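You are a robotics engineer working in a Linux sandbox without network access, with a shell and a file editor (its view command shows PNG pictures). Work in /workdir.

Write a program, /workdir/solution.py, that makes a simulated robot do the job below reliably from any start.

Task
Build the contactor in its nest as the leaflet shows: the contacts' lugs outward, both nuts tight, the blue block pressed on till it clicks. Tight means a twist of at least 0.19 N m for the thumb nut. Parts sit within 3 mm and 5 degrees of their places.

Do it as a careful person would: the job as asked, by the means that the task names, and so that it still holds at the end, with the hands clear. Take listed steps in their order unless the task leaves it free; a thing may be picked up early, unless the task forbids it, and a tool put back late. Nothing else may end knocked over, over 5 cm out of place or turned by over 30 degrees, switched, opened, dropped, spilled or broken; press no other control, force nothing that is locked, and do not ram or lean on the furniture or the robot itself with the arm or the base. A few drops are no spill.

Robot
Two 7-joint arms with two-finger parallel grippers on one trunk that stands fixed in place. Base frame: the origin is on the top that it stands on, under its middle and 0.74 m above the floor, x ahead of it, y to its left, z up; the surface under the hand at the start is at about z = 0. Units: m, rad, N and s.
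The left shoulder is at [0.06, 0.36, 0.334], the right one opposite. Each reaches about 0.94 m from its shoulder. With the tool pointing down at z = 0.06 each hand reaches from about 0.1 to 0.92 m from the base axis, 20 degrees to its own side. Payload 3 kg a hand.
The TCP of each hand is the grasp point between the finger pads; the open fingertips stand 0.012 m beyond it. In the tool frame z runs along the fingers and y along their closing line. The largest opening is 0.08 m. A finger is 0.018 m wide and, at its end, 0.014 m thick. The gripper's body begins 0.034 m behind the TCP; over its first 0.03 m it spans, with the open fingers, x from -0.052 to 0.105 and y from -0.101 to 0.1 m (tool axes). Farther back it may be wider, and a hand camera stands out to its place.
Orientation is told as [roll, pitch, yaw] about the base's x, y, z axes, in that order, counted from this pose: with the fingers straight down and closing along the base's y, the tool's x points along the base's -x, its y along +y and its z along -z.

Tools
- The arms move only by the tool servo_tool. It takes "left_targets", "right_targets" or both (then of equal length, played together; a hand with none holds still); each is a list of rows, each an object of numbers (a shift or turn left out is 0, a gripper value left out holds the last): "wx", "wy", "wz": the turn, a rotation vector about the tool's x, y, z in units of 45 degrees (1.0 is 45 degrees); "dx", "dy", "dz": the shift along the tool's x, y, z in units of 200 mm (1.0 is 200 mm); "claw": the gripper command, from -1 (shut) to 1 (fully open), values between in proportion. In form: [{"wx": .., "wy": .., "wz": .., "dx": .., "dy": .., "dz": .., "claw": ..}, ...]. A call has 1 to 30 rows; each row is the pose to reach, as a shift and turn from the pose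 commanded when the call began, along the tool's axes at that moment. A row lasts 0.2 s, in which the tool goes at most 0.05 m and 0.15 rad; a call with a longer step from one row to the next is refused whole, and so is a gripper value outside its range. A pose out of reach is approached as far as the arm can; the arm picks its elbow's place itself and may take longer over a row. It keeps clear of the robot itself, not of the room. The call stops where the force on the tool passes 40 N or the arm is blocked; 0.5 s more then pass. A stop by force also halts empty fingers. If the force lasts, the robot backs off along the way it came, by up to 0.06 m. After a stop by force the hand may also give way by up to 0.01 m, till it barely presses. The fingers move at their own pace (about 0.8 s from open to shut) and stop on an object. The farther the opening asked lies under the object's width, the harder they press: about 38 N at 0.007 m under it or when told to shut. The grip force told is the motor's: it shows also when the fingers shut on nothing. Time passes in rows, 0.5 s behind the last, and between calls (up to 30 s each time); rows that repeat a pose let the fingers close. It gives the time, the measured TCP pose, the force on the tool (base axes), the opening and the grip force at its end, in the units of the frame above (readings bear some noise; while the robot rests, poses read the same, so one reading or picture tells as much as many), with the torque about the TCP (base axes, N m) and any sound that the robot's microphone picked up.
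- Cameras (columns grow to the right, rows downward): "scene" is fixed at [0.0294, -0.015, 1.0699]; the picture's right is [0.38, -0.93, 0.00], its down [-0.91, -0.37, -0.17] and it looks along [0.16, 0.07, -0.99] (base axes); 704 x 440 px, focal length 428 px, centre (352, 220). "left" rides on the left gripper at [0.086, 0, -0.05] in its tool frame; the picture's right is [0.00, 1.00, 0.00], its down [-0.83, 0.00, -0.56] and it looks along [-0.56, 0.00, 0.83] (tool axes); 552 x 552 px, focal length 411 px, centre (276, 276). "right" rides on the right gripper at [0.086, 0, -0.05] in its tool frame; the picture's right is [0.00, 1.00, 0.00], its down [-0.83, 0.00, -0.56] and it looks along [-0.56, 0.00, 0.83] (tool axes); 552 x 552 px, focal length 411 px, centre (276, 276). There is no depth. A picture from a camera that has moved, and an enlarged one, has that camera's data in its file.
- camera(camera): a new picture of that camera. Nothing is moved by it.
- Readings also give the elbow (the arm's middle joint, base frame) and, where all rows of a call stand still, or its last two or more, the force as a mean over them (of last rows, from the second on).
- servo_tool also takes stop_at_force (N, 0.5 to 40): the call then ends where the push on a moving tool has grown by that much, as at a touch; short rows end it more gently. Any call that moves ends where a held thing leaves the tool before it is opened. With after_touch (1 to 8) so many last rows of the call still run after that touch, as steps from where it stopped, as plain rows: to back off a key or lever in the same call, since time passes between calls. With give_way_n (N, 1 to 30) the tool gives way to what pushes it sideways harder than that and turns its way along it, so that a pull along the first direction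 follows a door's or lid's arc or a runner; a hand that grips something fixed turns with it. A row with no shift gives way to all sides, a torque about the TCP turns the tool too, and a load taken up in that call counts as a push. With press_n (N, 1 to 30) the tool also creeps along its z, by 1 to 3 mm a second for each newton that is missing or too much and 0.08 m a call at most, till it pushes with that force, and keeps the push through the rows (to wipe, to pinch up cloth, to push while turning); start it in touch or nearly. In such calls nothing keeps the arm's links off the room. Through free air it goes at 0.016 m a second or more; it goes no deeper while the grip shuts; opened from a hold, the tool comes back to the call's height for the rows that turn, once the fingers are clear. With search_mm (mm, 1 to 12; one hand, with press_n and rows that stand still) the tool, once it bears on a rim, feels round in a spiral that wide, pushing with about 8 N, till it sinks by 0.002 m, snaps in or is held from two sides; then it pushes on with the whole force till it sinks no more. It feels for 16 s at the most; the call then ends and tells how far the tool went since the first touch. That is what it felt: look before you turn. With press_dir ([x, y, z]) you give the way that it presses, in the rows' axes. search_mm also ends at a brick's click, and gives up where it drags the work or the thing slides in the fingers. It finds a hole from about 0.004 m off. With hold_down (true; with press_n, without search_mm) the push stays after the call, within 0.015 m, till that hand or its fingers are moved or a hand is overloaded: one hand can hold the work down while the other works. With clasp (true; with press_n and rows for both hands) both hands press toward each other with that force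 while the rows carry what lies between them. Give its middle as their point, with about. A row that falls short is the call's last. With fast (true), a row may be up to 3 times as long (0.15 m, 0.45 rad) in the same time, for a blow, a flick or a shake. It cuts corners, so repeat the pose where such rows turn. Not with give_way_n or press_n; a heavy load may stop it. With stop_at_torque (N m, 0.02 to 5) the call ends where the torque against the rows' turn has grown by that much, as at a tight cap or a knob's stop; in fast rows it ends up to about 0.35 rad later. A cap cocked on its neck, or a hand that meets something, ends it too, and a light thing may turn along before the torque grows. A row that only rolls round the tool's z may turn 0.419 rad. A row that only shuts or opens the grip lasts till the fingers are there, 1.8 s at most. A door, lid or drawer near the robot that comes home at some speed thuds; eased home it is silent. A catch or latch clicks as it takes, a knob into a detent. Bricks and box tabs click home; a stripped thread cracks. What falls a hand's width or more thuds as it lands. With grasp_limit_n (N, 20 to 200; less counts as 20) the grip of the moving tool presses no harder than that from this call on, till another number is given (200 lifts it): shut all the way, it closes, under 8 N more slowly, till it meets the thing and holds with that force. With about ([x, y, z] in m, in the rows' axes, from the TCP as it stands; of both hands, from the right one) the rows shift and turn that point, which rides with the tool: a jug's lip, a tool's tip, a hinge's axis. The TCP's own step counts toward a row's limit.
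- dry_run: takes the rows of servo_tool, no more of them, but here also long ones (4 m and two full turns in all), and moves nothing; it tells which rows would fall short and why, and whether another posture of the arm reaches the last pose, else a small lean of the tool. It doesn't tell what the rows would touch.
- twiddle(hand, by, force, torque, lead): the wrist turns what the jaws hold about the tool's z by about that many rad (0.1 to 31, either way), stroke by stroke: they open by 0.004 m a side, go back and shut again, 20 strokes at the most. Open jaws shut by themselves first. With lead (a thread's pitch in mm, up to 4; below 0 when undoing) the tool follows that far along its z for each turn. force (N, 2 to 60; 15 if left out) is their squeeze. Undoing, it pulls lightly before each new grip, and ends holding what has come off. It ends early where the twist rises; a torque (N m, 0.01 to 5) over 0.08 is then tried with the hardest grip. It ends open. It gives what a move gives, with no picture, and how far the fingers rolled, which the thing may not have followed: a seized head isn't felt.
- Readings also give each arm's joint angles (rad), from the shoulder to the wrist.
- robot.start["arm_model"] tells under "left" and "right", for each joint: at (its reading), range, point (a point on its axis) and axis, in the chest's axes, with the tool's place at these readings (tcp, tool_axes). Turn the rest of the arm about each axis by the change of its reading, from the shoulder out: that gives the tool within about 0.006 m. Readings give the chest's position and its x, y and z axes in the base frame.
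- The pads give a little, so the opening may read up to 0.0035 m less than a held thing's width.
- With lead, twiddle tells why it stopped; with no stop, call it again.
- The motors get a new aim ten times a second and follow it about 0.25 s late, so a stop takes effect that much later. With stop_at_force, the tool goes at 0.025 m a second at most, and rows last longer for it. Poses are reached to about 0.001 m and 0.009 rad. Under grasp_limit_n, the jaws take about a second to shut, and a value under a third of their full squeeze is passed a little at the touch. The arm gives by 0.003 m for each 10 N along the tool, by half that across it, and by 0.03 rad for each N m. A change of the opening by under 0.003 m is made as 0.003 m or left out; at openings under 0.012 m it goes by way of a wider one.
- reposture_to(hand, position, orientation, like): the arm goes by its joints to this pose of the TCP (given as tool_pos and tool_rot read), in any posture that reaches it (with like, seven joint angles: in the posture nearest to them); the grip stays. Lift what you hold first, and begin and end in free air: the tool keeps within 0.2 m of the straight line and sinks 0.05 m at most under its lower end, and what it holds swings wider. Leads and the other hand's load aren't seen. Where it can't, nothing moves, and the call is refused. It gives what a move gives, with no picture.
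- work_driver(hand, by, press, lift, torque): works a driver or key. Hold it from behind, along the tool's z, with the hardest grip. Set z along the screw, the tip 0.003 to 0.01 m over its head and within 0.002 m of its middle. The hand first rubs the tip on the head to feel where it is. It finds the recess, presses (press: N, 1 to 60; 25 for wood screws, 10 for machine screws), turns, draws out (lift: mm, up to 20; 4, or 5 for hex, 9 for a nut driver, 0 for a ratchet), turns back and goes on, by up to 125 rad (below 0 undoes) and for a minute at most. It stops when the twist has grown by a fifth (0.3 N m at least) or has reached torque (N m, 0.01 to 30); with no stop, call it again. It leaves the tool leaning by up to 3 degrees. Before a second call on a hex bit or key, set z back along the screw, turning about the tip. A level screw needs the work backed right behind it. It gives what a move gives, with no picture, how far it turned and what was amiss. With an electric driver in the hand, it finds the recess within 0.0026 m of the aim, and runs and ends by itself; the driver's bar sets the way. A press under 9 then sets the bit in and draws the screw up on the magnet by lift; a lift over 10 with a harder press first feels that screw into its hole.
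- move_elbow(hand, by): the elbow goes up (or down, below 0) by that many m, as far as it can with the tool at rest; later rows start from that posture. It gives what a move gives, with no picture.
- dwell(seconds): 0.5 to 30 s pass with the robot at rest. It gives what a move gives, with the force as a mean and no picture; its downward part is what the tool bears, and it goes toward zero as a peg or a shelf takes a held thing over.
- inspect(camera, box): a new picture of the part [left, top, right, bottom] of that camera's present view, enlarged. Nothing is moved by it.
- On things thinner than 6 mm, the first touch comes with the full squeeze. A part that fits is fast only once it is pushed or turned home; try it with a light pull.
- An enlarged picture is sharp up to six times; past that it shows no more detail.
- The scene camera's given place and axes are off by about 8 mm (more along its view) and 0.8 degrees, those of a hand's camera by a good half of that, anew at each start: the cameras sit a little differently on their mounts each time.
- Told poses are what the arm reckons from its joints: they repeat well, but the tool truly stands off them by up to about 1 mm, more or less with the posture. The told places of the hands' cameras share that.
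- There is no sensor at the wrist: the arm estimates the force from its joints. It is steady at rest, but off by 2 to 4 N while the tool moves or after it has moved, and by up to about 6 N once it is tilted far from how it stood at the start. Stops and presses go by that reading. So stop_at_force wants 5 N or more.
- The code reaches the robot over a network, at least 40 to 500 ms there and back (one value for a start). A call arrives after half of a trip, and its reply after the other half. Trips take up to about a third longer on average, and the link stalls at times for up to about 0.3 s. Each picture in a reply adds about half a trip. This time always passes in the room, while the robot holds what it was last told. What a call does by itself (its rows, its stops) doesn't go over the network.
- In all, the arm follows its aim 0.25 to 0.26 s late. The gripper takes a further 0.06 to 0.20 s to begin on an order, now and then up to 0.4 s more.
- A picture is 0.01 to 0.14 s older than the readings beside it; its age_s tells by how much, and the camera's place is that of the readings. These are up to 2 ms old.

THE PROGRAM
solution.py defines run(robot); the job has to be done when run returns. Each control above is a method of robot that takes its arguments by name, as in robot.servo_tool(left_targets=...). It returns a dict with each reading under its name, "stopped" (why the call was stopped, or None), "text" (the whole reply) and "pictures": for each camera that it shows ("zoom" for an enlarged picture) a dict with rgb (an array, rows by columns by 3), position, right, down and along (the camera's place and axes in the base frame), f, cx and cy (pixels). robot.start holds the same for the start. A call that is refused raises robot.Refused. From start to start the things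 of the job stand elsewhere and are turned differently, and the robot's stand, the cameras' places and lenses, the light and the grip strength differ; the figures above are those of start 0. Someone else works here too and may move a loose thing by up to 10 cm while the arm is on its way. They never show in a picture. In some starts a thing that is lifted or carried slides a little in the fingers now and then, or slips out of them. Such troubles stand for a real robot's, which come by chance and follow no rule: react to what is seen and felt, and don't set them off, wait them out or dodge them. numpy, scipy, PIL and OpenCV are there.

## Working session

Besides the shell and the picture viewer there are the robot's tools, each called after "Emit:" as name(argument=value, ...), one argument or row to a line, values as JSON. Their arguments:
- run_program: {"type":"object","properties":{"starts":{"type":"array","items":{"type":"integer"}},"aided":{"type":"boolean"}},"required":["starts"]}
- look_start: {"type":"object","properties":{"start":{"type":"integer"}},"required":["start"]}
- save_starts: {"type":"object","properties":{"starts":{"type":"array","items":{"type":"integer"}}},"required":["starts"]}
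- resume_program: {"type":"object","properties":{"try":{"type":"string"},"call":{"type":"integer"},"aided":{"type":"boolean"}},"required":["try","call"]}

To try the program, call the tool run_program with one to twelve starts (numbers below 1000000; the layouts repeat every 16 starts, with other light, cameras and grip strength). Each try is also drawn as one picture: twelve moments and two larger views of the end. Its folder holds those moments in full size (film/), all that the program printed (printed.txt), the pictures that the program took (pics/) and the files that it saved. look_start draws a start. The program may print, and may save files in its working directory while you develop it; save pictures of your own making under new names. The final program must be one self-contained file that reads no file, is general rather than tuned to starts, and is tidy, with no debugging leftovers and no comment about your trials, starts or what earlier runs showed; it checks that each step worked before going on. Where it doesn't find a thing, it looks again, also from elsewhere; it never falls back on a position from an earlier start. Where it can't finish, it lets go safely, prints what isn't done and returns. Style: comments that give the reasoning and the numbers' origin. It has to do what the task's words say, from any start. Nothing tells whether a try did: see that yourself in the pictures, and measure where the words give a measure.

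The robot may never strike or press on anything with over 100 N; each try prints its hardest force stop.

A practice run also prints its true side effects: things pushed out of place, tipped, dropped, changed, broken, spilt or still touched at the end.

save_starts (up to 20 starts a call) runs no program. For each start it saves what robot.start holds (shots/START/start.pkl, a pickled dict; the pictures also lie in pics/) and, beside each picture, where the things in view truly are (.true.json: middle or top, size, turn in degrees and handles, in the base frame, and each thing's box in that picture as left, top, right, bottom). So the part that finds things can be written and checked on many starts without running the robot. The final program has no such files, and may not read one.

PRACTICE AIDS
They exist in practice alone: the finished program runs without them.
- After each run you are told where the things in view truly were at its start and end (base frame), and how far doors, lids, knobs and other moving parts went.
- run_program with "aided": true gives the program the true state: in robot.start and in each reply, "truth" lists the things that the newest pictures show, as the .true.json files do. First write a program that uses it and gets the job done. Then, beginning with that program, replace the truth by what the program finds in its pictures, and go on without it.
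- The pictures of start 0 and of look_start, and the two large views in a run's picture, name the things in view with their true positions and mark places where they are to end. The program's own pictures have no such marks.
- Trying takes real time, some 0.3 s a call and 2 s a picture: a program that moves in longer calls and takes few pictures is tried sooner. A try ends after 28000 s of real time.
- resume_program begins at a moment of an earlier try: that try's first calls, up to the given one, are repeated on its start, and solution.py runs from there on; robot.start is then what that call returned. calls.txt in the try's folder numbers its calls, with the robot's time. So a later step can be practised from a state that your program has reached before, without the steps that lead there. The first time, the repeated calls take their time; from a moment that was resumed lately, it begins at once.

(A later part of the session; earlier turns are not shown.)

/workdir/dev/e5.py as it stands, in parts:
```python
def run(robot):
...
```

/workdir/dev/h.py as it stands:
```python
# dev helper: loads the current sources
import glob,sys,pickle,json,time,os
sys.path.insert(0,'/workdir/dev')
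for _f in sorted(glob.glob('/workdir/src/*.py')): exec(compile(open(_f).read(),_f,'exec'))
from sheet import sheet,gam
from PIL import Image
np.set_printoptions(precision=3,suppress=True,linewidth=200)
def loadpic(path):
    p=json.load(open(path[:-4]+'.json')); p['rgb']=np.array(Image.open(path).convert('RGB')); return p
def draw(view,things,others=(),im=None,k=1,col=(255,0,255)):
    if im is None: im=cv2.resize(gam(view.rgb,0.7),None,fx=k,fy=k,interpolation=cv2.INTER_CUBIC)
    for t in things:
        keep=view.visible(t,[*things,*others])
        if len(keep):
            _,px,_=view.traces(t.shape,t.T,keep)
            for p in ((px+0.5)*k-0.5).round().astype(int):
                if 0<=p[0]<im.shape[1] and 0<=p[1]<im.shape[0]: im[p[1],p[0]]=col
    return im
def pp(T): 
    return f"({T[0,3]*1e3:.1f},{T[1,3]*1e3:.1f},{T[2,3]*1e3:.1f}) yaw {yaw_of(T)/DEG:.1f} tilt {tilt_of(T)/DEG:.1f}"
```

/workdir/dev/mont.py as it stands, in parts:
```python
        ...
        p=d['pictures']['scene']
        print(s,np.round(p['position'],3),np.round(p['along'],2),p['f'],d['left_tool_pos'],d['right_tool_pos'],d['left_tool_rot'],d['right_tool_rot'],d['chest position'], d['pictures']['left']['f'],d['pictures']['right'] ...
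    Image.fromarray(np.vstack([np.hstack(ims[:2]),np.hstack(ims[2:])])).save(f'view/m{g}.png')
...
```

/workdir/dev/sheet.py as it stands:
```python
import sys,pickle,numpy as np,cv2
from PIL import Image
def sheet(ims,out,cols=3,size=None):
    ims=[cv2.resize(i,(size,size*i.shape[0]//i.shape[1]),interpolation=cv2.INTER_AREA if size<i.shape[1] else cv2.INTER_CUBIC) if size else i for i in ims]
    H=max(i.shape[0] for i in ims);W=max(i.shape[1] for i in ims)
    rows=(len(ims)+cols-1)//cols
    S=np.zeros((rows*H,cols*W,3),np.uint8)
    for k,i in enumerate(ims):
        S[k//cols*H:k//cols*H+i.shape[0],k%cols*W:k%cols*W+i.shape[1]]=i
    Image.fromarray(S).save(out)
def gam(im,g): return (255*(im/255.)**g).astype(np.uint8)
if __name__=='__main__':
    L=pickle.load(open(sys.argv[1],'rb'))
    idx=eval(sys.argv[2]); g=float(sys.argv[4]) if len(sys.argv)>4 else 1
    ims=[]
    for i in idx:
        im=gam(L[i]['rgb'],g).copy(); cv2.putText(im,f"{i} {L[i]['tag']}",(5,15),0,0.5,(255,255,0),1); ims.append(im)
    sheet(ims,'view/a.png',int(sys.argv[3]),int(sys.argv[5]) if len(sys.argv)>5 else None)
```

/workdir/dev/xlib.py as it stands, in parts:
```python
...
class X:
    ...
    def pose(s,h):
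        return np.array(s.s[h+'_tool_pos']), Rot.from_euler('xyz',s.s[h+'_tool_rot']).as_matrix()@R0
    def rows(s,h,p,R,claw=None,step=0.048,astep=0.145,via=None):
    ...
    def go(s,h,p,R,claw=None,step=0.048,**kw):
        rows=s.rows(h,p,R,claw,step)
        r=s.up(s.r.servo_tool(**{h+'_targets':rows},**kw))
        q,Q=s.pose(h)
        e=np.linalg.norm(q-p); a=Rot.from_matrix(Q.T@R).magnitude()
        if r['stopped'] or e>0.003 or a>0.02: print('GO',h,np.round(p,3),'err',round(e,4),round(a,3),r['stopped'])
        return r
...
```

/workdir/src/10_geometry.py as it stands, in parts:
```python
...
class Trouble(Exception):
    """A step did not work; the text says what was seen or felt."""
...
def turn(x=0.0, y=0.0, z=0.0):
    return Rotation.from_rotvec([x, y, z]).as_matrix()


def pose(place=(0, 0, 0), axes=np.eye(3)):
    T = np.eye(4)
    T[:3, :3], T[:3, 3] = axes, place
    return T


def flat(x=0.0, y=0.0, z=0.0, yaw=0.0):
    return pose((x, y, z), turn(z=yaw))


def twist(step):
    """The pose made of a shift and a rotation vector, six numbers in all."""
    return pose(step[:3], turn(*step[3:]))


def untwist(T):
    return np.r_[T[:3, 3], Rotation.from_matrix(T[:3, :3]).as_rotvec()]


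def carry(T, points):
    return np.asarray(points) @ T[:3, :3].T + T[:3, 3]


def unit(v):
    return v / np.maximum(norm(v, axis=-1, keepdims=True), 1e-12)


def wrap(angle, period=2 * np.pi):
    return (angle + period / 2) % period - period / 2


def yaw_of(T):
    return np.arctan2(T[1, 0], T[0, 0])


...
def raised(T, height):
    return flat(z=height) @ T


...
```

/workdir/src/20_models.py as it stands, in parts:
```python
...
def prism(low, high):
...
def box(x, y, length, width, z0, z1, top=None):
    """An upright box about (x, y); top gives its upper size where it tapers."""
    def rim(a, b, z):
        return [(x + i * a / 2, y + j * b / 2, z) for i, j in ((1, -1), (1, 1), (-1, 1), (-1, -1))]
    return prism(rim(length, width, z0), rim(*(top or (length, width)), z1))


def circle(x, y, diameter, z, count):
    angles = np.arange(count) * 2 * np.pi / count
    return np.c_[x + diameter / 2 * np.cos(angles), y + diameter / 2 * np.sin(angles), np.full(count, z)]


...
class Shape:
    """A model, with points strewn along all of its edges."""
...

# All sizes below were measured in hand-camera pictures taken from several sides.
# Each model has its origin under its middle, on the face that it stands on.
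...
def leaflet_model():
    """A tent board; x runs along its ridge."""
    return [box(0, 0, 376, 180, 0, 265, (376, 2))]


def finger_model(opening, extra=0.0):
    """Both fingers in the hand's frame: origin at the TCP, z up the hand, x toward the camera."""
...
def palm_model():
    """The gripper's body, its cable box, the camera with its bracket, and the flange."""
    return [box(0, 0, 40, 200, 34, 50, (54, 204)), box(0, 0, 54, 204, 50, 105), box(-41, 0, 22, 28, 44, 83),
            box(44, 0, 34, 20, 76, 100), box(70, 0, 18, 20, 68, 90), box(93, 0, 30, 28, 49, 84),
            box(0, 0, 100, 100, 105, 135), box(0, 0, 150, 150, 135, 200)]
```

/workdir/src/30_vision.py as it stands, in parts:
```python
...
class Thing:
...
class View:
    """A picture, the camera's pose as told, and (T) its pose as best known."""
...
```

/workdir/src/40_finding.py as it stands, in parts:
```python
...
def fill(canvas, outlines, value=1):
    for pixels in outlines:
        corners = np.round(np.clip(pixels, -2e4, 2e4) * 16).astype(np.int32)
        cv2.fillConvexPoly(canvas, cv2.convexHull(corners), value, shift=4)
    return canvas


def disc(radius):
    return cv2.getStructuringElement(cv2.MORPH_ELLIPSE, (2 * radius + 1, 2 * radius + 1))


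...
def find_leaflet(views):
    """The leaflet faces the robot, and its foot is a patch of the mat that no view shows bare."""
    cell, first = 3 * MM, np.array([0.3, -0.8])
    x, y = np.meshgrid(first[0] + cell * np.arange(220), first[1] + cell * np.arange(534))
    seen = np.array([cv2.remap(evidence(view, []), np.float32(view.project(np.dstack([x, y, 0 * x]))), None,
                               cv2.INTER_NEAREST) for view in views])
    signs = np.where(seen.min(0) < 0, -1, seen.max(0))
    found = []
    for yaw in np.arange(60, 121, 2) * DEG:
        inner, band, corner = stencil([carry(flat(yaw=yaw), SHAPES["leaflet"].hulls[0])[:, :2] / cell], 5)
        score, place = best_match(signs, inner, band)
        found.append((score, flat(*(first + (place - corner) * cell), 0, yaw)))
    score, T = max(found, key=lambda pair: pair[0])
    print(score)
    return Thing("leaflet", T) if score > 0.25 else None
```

View /workdir/view/a.png

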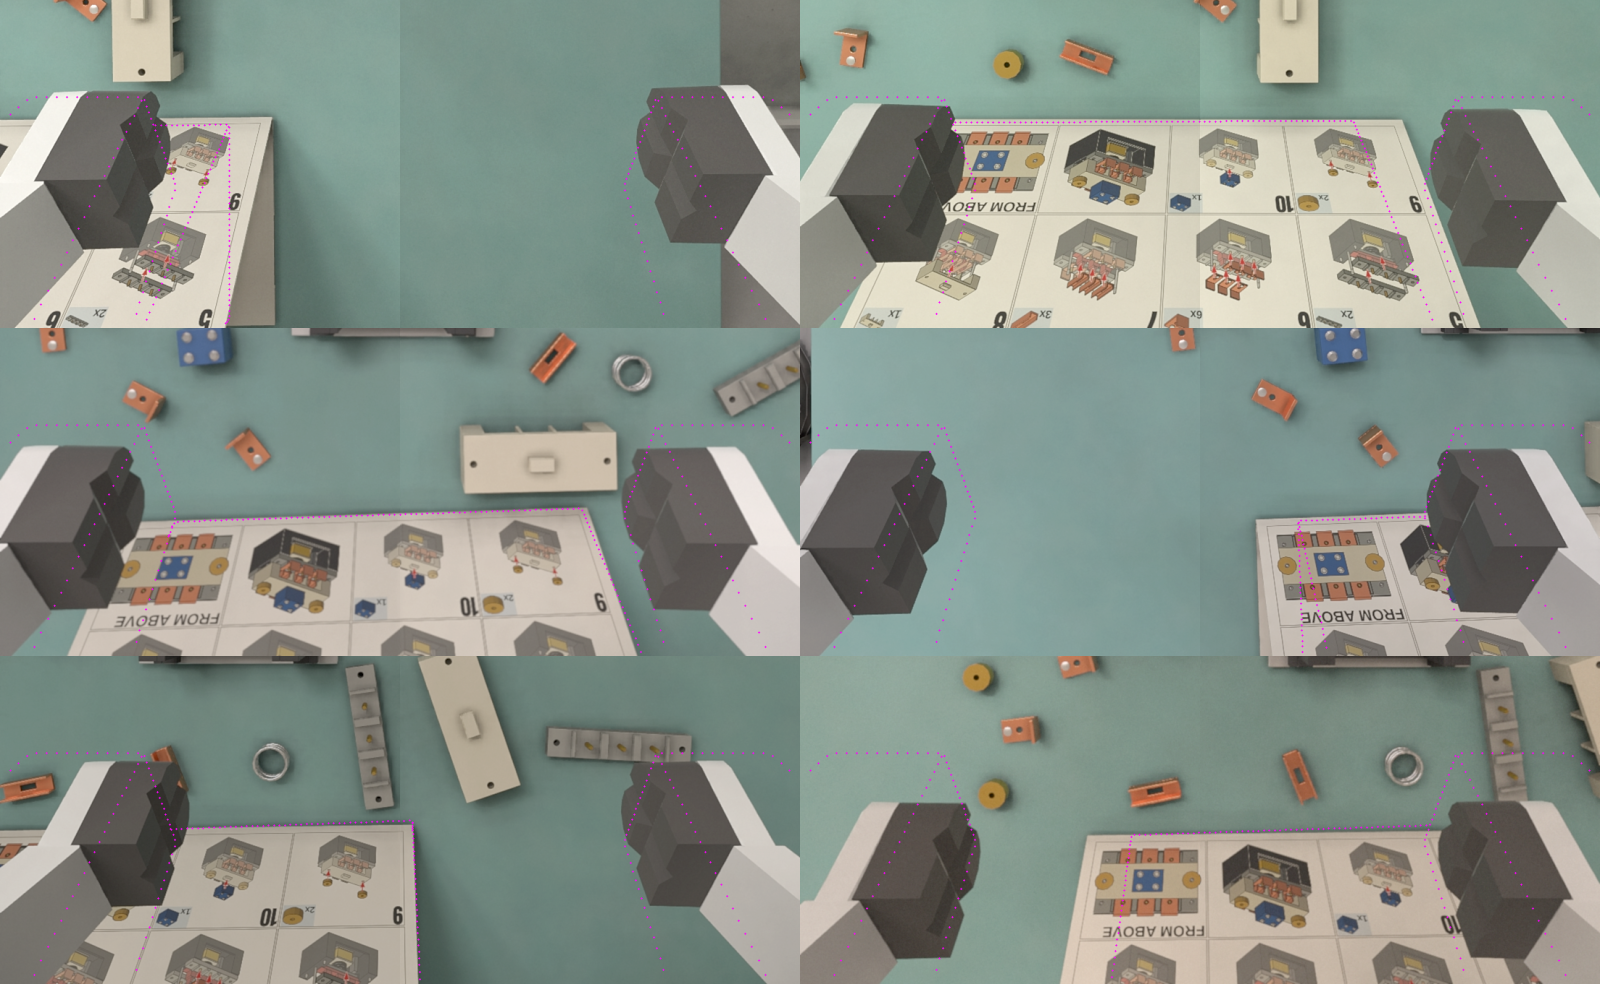

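```bash
cd /workdir; python3 - <<'E'
s=open('src/20_models.py').read()
s=s.replace("box(0, 0, 376, 180, 0, 265, (376, 2))","box(0, 0, 416, 180, 0, 265, (416, 2))")
s=s.replace("""box(93, 0, 30, 28, 49, 84),
            box(0, 0, 100, 100, 105, 135), box(0, 0, 150, 150, 135, 200)]""","""box(93, 0, 30, 28, 49, 84),
            box(0, 0, 84, 84, 105, 135), box(0, 0, 110, 110, 135, 250)]""")
open('src/20_models.py','w').write(s)
s=open('src/40_finding.py').read()
s=s.replace("    print(score)\n","")
open('src/40_finding.py','w').write(s)
E
cat > src/50_arm.py <<'E'
# -------------------------------------------------------------------- arms
# The hand's frame is the tool's, turned over so that z points up the hand.  An
# upright hand is then flat(x, y, z, yaw), and yaw tells where its camera is.

CAMERA = pose((0.086, 0, 0.05), turn(y=34.28 * DEG) @ np.array([[0, -1, 0], [-1, 0, 0], [0, 0, -1]]))
ROW_UNITS = np.array([0.2, -0.2, -0.2, 45 * DEG, -45 * DEG, -45 * DEG])
WIDE = 80
# The force reading is off by up to 4 N in motion, so a lighter touch would be a false alarm.
TOUCH = 6


@lru_cache(None)
def finger_shape(opening):
    """What the fingers hide in a picture; a little bulkier than they are."""
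    return Shape(finger_model(opening, 1.5), 50)


def between(start, goal, stride=0.047, swing=0.14):
    """Poses on the straight way to goal, no farther apart than a row may go."""
    step = untwist(inv(start) @ goal)
    count = max(1, int(np.ceil(max(norm(step[:3]) / stride, norm(step[3:]) / swing))))
    return [start @ twist(step * (i + 1) / count) for i in range(count)]


class Arm:
    def __init__(self, robot, hand):
        self.robot, self.hand, self.side = robot, hand, 1 if hand == "left" else -1
        self.reply = robot.start
        self.shoulder = np.add(robot.start["chest position"], robot.start["arm_model"][hand]["point"][1])
        self.aim = self.told()          # the pose last commanded, from which rows count
        self.mount = np.eye(4)          # how the camera truly sits, against how it is told to
        self.slack = np.eye(4)          # what the last look at the frame said the told pose is off by
        # High over its own side: out of the other arm's way, and of its camera's.
        self.home = flat(0.4, 0.38 * self.side, 0.68, np.pi)
        self.parked = False

    def read(self, name):
        return self.reply[f"{self.hand}_{name}"]

    def told(self):
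        axes = Rotation.from_euler("xyz", self.read("tool_rot")).as_matrix() @ turn(z=np.pi)
        return pose(self.read("tool_pos"), axes)

    @property
    def opening(self):
        return self.read("opening") / MM

    def rows(self, poses, opening=None):
        claw = {} if opening is None else {"claw": float(np.clip(2 * opening / WIDE - 1, -1, 1))}
        steps = (untwist(inv(self.aim) @ T) / ROW_UNITS for T in poses)
        return {f"{self.hand}_targets": [dict(zip(("dx", "dy", "dz", "wx", "wy", "wz"), map(float, step)), **claw)
                                         for step in steps]}

    def servo(self, poses, opening=None, **options):
        """Plays rows; gives why they were stopped, or None."""
        self.reply = self.robot.servo_tool(**self.rows(poses, opening), **options)
        self.parked = False
        miss = untwist(inv(poses[-1]) @ self.told())
        short = norm(miss[:3]) > 6 * MM or norm(miss[3:]) > 3 * DEG
        stopped = self.reply["stopped"] or ("it fell short" if short and "press_n" not in options else None)
        self.aim = self.told() if stopped or "press_n" in options else poses[-1]
        return stopped

    def move(self, waypoints, opening=None, stride=0.047):
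        poses = [T for a, b in zip([self.aim, *waypoints], waypoints) for T in between(a, b, stride)]
        poses.append(poses[-1])         # a row to settle in, as a picture often follows
        for first in range(0, len(poses), 22):      # under half a turn to a call
            stopped = self.servo(poses[first:first + 22], opening)
            if stopped:
                raise Trouble(f"the {self.hand} arm stopped on its way: {stopped}")

    def rise(self, height, stride=0.047):
        self.move([raised(self.aim, height)], stride=stride)

    def feel(self, goal, stride=1.6 * MM, force=TOUCH):
        """Goes slowly to goal; gives why it stopped before, or None."""
        poses = between(self.aim, goal, stride, 0.04)
        for first in range(0, len(poses), 30):
            stopped = self.servo(poses[first:first + 30], stop_at_force=force)
            if stopped:
                return stopped
        return None

    def corrected(self, now, wanted):
        """The aim that takes the hand from where it is seen to where it is wanted.

        The motors' aims lie on a grid of 1 mm and half a degree, so only whole steps tell truly.
        """
        shift = np.round((wanted[:3, 3] - now[:3, 3]) / MM) * MM
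        swing = np.round(untwist(wanted @ inv(now))[3:] / (0.5 * DEG)) * 0.5 * DEG
        return pose(self.aim[:3, 3] + shift, turn(*swing) @ self.aim[:3, :3])

    def grip(self, opening):
        self.servo([self.aim], opening)

    def can(self, poses):
        """Asks the robot whether the arm can follow these poses without meeting its limits or itself."""
        try:
            return f"{self.hand} hand would fall short" not in self.robot.dry_run(**self.rows(poses))
        except self.robot.Refused:
            return False

    def unwind(self):
        """At home the arm takes its plain posture again, so that its elbow cannot drift from job to job."""
        self.reply = self.robot.reposture_to(hand=self.hand, position=self.home[:3, 3].tolist(), orientation=[0, 0, 0],
                                             like=[-0.03, -0.45, 0, 1.6, 0, 1.99, -0.05])
        self.aim, self.parked = self.told(), True

    def view(self, picture):
        view = View(picture, self.mount)
        view.arm = self
        view.fingers = [Thing("fingers", self.seen(view), finger_shape(round(self.opening)))]
        return view

    def seen(self, view):
        """The hand's pose in a view; the camera's pose is told more steadily than the tool's."""
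        return view.T @ inv(CAMERA @ self.mount)

    def look(self):
        self.reply = self.robot.camera(camera=self.hand)
        return self.view(self.reply["pictures"][self.hand])

    def look_closely(self):
        """The whole view at twice the size, put together from its enlarged quarters."""
        tiles = [[self.robot.inspect(camera=self.hand, box=[x, y, x + 276, y + 276])["pictures"]["zoom"]
                  for x in (0, 276)] for y in (0, 276)]
        return self.view({**tiles[0][0], "rgb": np.vstack([np.hstack([tile["rgb"] for tile in row]) for row in tiles])})

    def wrists(self, poses):
        """Where the wrist joint is for these poses, and the last joint's angle from the middle of its range."""
        ahead, up, place = poses[:, :3, 0], poses[:, :3, 2], poses[:, :3, 3]
        inward = unit(np.cross(up, np.cross(self.shoulder - place, up)))
        roll = self.side * np.arctan2((np.cross(inward, ahead) * up).sum(1), (inward * ahead).sum(1))
        return place + 0.207 * up + 0.088 * inward, wrap(roll + 0.785)

    def strain(self, poses):
        """How near each pose is to the arm's limits: 0 is easy, 1 is the limit.

        By the arm's model the wrist is 0.19 to 0.72 m from the shoulder, and rolls 2.86 rad either way.
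        """
        wrists, roll = self.wrists(np.array(poses))
        return np.maximum(abs(norm(wrists - self.shoulder, axis=1) - 0.458) / 0.242, abs(roll) / 2.62)


E
cat > src/60_room.py <<'E'
# ------------------------------------------------------ room for the hands

def skin(pieces, spacing):
    """Points all over the faces of box-like pieces."""
    points = []
    for piece in pieces:
        c = piece["corners"].reshape(2, 4, 3)
        sizes = [norm(np.ptp(pair, axis=0), axis=-1).max() for pair in (c, c[:, :2].swapaxes(0, 1), c[:, 1:3].swapaxes(0, 1))]
        u, v, w = (g[..., None] for g in np.meshgrid(*(np.linspace(0, 1, int(s / (spacing * MM)) + 2) for s in sizes)))
        rims = c[0] + u[..., None] * (c[1] - c[0])
        block = rims[..., 1, :] + (1 - v) * (rims[..., 0, :] - rims[..., 1, :]) + w * (rims[..., 2, :] - rims[..., 1, :])
        points.append(block[((u % 1 == 0) | (v % 1 == 0) | (w % 1 == 0))[..., 0]])
    return np.vstack(points)


PALM = np.vstack([skin(palm_model()[:6], 8), skin(palm_model()[6:], 20)])
BALL = 0.06 * unit(np.array([p for p in itertools.product((-1, 0, 1), repeat=3) if any(p)], float))
# The arms' feet and the camera's post.  The robot guards these itself; they are here to spare it hopeless plans.
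PILLARS = [Thing("pillar", flat(x, y), Shape([prism(circle(0, 0, diameter, 0, 16), circle(0, 0, diameter, top, 16))], 50))
           for x, y, diameter, top in ((0.06, 0.36, 150, 400), (0.06, -0.36, 150, 400), (0, 0, 60, 1000))]


@lru_cache(None)
def finger_skin(opening):
    return skin(finger_model(opening), 3)


class Relief:
    """The height of all that stands on the mat, on a grid of 1 mm.

    What clears it at some pose also clears it all the way straight up from there.
    """
    FIRST, SIZE = np.array([-0.25, -0.9]), np.array([1150, 1800])
    # Side margins in mm for the fingers and for the rest of the hand: ample, fair, and the least.
    MARGINS = ((3, 12), (2, 7), (1, 4))

    def __init__(self, things):
        layers = []
        for thing in [*things, *PILLARS]:
            for hull in thing.shape.hulls:
                low, high = carry(thing.T, hull).reshape(2, -1, 3)
                steps = 30 if thing.kind == "leaflet" else 1
                for i in range(steps):
                    layers.append(np.vstack([low + (high - low) * k / steps for k in (i, i + 1)]))
        heights = np.zeros(self.SIZE[::-1], np.float32)
        for layer in sorted(layers, key=lambda layer: layer[:, 2].max()):
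            fill(heights, [(layer[:, :2] - self.FIRST) / MM], float(layer[:, 2].max()))
        self.grown = {0: heights}

    def under(self, points, margin=0):
        if margin not in self.grown:
            kernel = disc(margin) if margin < 10 else np.ones((2 * margin - 3,) * 2, np.uint8)
            self.grown[margin] = cv2.dilate(self.grown[0], kernel)
        cells = np.clip(np.round((points[..., :2] - self.FIRST) / MM).astype(int), 0, self.SIZE - 1)
        return self.grown[margin][cells[..., 1], cells[..., 0]]

    def gap(self, points, margin):
        return (points[..., 2] - self.under(points, margin)).min()

    def wrist_points(self, arm, T):
        wrist = arm.wrists(T[None])[0][0]
        return np.vstack([wrist + BALL, wrist + 0.1 * unit(arm.shoulder + (0, 0, 0.35) - wrist) + BALL])

    def tightness(self, arm, T, opening):
        """0 where the hand has ample room, 2 where it has the least that will do, None where it has not."""
        fingers, palm = carry(T, finger_skin(round(opening))), carry(T, PALM)
        wrist = self.wrist_points(arm, T)
        if self.gap(wrist[norm(wrist[:, :2] - arm.shoulder[:2], axis=1) > 0.1], 12) < 0:
            return None
        level = None
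        for i, (near, far) in reversed(list(enumerate(self.MARGINS))):
            if self.gap(fingers, near) < 0.5 * MM or self.gap(palm, far) < 0.7 * far * MM:
                break
            level = i
        return level

    def route(self, arm, start, goal, load=None):
        """Waypoints from start to goal: up, across as low as is safe, and down.  None where there is no way.

        load is points of a held part, in the hand's frame.
        """
        hand = np.vstack([finger_skin(WIDE)[::5], finger_skin(0)[::5], PALM[::3]] + ([] if load is None else [load]))
        first, last = (Rotation.from_matrix(T[:3, :3]).as_euler("ZYX") for T in (start, goal))
        spin = wrap(last[0] - first[0])
        middle = (start[:2, 3] + goal[:2, 3]) / 2
        outward, ahead = unit(middle - arm.shoulder[:2]), unit((0.35, 0) - middle)
        for bow, sweep in itertools.product((0 * ahead, 0.06 * outward, 0.1 * ahead, 0.15 * outward, 0.2 * ahead,
                                             0.3 * outward), (spin, spin - np.copysign(2 * np.pi, spin))):
            count = int(max((norm(goal[:2, 3] - start[:2, 3]) + 3 * norm(bow)) / 0.04, abs(sweep) / 0.125,
                            norm(last[1:] - first[1:]) / 0.06)) + 2
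            shares = np.linspace(0, 1, count)[:, None]
            angles = first + shares * np.r_[sweep, last[1:] - first[1:]]
            places = start[:2, 3] + shares * (goal[:2, 3] - start[:2, 3]) + np.sin(np.pi * shares) * bow
            across = [pose((*place, 0), axes) for place, axes in zip(places, Rotation.from_euler("ZYX", angles).as_matrix())]
            # The arm cuts corners by some 15 mm at full speed.
            safe = 20 * MM - self.gap(np.array([carry(T, hand) for T in across]), 22)
            heights = np.maximum(safe, start[2, 3] + shares[:, 0] * (goal[2, 3] - start[2, 3]))
            across = [raised(T, z) for T, z in zip(across, heights)]
            way = [across[0], *across, across[-1], goal]
            # An arm that begins in a strained pose may stay that strained on its way out of it.
            if safe < 0.5 and arm.strain(way).max() <= max(1.0, arm.strain([start, goal]).max() + 0.02):
                return way
        return None


def thinned(way):
    """Enough of a route's waypoints for a dry run."""
    return way[1:-2:max(1, (len(way) + 2) // 6)] + way[-2:]


E
cat > src/70_plan.py <<'E'
# --------------------------------------------------------- seats and grips

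# Each step of the leaflet: the part; what it is set on; how high over its seat it first
# meets a pin or wall (mm); and its seats in the frame (x, y, z in mm, and degrees).
Step = namedtuple("Step", "kind base entry seats")
STEPS = [
    Step("coil", "frame", 34, [(0, 0, 12, 0)]),
    Step("spring", "frame", 6, [(0, 0, 39.9, 0)]),
    Step("carrier", "frame", 5, [(0, 0, 54, 0)]),
    Step("rail", "frame", 8, [(0, y, 66, 0) for y in (-30, 30)]),
    Step("contact", "rail", 12, [(x, y, 75.9, yaw) for y, yaw in ((-30, 0), (30, 180)) for x in (-30, 0, 30)]),
    Step("bridge", "carrier", 11.5, [(x, 0, 82.4, 0) for x in (-30, 0, 30)]),
    Step("chute", "frame", 44, [(0, 0, 75.9, 0)]),
    Step("nut", "frame", 12, [(x, 0, 107.8, 0) for x in (-58, 58)]),
    Step("block", "chute", 7, [(0, 0, 107.8, 0)]),
]
STEP_OF = {step.kind: step for step in STEPS}

# Where a part is pinched: x, y and the fingertips' height on the part, the closing line's
# direction (degrees), and the width there.  The first list leaves room for the fingers at
# the seat, the best first; the second is only good for fetching.
PINCHES = {
    "coil": ([(0, 0, 21, 90, 42), (6, 0, 22, 90, 42)], []),
    "spring": ([(0, 0, 4, 90, 31.6)], []),
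    "carrier": ([(0, 0, 16, 90, 17.8)], [(0, 0, 16, 0, 73.8), (30, 0, 16, 90, 17.8)]),
    # Across its width a finger would land on the carrier, so a rail goes by its outer studs.
    "rail": ([(0, 0, 15, 0, 65)], [(0, 0, 3, 90, 25.9), (30, 0, 3, 90, 25.9)]),
    # The lug is the only grip that leaves room for the neighbours; the tips stay over the stud.
    "contact": ([(0, -16.5, 12, 90, 2.9)], [(0, -12, 2.5, 0, 20.8)]),
    "bridge": ([(0, 0, 5, 90, 45.8), (0, 0, 5.5, 0, 15.8), (0, 13, 5.5, 0, 15.8)], []),
    "chute": ([(0, 0, 22, 90, 49.9)], [(0, 0, 33, 0, 22), (40, 0, 20, 90, 49.9)]),
    "nut": ([(0, 0, 5, 90, 24.4)], []),
    "block": ([(0, 0, 10, 90, 31.8), (0, 0, 10, 0, 39.8)], []),
}
# How far a part may be let slide down its stud or post where the fingers cannot follow, in mm.
DROPS = {"coil": (0, 2), "contact": (1, 2.5), "bridge": (1, 2.5, 4.5, 6.5)}

Grip = namedtuple("Grip", "T width opening cost")           # T: the hand's pose in the part's frame
Plan = namedtuple("Plan", "arm part grip target drop")      # target: the part's pose at the end


def symmetries(kind):
    return [flat(yaw=angle * DEG) for angle in range(0, 360, PERIODS[kind] or 20)]


@lru_cache(None)
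def grips(kind, fetching):
    """All grips on an upright part; for fetching the hand may also lean, about its closing line."""
    seating, others = PINCHES[kind]
    found = {}
    for rank, (x, y, tips, line, width) in enumerate(seating + others * fetching):
        for twin, side, lean in itertools.product(symmetries(kind), BOTH, (0, -15, 15, -30, -45, 25)[:1 + 5 * fetching]):
            # The pad's middle, 8 mm past the TCP, stays over the pinch, and its lowest corner at the tips' height.
            axes = turn(y=lean * DEG)
            place = (8 * axes[0, 2], 0, tips + 12 * axes[2, 2] + 9 * abs(axes[0, 2]))
            T = twin @ flat(x * MM, y * MM, 0, (line + 90 * side) * DEG) @ pose(np.multiply(place, MM), axes)
            # Under 12 mm the jaws would go by way of a wider opening anyway.
            found[(np.round(T, 4) + 0.0).tobytes()] = Grip(T, width, min(WIDE, max(15, width + 10)), 0.7 * rank + abs(lean) / 15)
    return list(found.values())


def picks(relief, arm, T, choice):
    """The grips that an arm has reach and room for on a part at T, each with its cost."""
    hands = np.array([T @ grip.T for grip in choice])
    strains = np.maximum(arm.strain(hands), arm.strain(raised(hands, 0.08)))
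    for grip, hand, strain in zip(choice, hands, strains):
        tightness = relief.tightness(arm, hand, grip.opening) if strain <= 1 else None
        if tightness is not None:
            yield grip.cost + tightness + 2 * strain ** 4, grip


def seatings(relief, arm, kind, grip, seat):
    """The ways to set a part that is held by this grip on a seat, each with its cost, pose and drop."""
    for twin in symmetries(kind):
        hand = seat @ twin @ grip.T
        strain = arm.strain([hand, raised(hand, 0.08)]).max()
        for drop in DROPS.get(kind, (0,)) if strain <= 1 else ():
            tightness = relief.tightness(arm, raised(hand, drop * MM), release(grip))
            if tightness is not None:
                yield tightness + 0.5 * drop + 2 * strain ** 4, seat @ twin, drop * MM
                break


def release(grip):
    return min(grip.opening, max(13, grip.width + 6))


def direct_plans(relief, arm, part, seats):
    """Plans that take a part straight to one of these seats, each with its cost."""
    for cost, grip in picks(relief, arm, part.T, grips(part.kind, False)):
        for seat in seats:
            for more, target, drop in seatings(relief, arm, part.kind, grip, seat):
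                spin = abs(wrap(yaw_of(target) - yaw_of(part.T)))
                yield cost + more + 0.2 * spin, Plan(arm, part, grip, target, drop)


def cheapest(rated, count=None):
    return [plan for _, plan in sorted(rated, key=lambda pair: pair[0])[:count]]


def free_spots(relief, kind, near):
    """Poses on bare mat between the arms' feet, where the mat is sure to be: roomy and near ones first."""
    x, y = np.meshgrid(np.arange(0.12, 0.5, 0.02), np.arange(-0.32, 0.33, 0.02))
    spots = np.c_[x.ravel(), y.ravel()]
    cells = np.round((spots - relief.FIRST) / MM).astype(int)
    room = cv2.distanceTransform(np.uint8(relief.grown[0] == 0), cv2.DIST_L2, 3)[cells[:, 1], cells[:, 0]] * MM
    shape = SHAPES[kind]
    order = np.argsort(0.1 * norm(spots - near[:2], axis=1) - np.minimum(room, 0.05 + shape.high[0]))
    for i in order[room[order] > shape.high[:2].min() + 0.012]:
        poses = [flat(*spots[i], 0, angle * DEG) for angle in range(0, 360, 30)]
        yield [T for T in poses if relief.under(carry(T, shape.points[::4]), 12).max() == 0]


E
cat > dev/t_plan.py <<'E'
exec(open('/workdir/dev/h.py').read())
class R: start=pickle.load(open('/workdir/shots/5/start.pkl','rb'))
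arms=[Arm(R,h) for h in ('left','right')]
print(CAMERA.round(4),len(PALM),len(finger_skin(40)))
F=flat(0.3,0.05,0,-90*DEG); things=[Thing('frame',F),Thing('nest',F),Thing('leaflet',flat(0.609,-0.027,0,93*DEG))]
for st in STEPS:
    for x,y,z,yaw in st.seats:
        seat=F@flat(x*MM,y*MM,z*MM,yaw*DEG); t0=time.time(); rel=Relief(things); out=[]
        for g in grips(st.kind,False)[:(2 if not PERIODS[st.kind] else 99)]:
            for c,T,d in seatings(rel,arms[1],st.kind,g,seat): out.append((round(c,1),g.width,round(yaw_of(inv(F)@T@g.T)/DEG),round(d*1e3,1)))
        print(st.kind,(x,y),round(time.time()-t0,2),[tuple(map(float,o)) for o in sorted(set(out))[:6]])
        things.append(Thing(st.kind,seat))
E
python3 dev/t_plan.py
```

```text
[[ 0.    -0.826 -0.563  0.086]
 [-1.     0.     0.     0.   ]
 [ 0.     0.563 -0.826  0.05 ]
 [ 0.     0.     0.     1.   ]] 2064 1740
coil (0, 0) 0.1 [(2.0, 42.0, 0.0, 0.0)]
spring (0, 0) 0.07 [(0.0, 31.6, -40.0, 0.0), (0.0, 31.6, 40.0, 0.0), (1.0, 31.6, 140.0, 0.0)]
carrier (0, 0) 0.05 [(1.0, 17.8, 0.0, 0.0)]
rail (0, -30) 0.05 [(0.1, 65.0, 90.0, 0.0), (0.5, 65.0, -90.0, 0.0)]
rail (0, 30) 0.05 [(0.1, 65.0, 90.0, 0.0), (0.4, 65.0, -90.0, 0.0)]
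contact (-30, -30) 0.04 [(0.5, 2.9, 0.0, 1.0)]
contact (0, -30) 0.04 [(0.5, 2.9, 0.0, 1.0)]
contact (30, -30) 0.04 [(0.6, 2.9, 0.0, 1.0)]
contact (-30, 30) 0.04 [(0.5, 2.9, 0.0, 1.0)]
contact (0, 30) 0.04 [(0.5, 2.9, 0.0, 1.0)]
contact (30, 30) 0.04 [(0.5, 2.9, 0.0, 1.0)]
bridge (-30, 0) 0.06 [(1.5, 45.8, 0.0, 1.0)]
bridge (0, 0) 0.05 [(1.5, 45.8, 0.0, 1.0)]
bridge (30, 0) 0.06 [(1.5, 45.8, 0.0, 1.0)]
chute (0, 0) 0.05 [(0.0, 49.9, 0.0, 0.0)]
nut (-58, 0) 0.07 [(0.0, 24.4, -40.0, 0.0), (0.0, 24.4, -20.0, 0.0), (0.0, 24.4, 0.0, 0.0), (0.0, 24.4, 20.0, 0.0), (0.0, 24.4, 40.0, 0.0), (0.0, 24.4, 60.0, 0.0)]
nut (58, 0) 0.06 [(0.1, 24.4, -60.0, 0.0), (0.1, 24.4, -40.0, 0.0), (0.1, 24.4, -20.0, 0.0), (0.1, 24.4, 0.0, 0.0), (0.1, 24.4, 20.0, 0.0), (0.1, 24.4, 40.0, 0.0)]
block (0, 0) 0.05 [(0.0, 31.8, 0.0, 0.0), (0.1, 39.8, 90.0, 0.0), (0.5, 39.8, -90.0, 0.0)]
```

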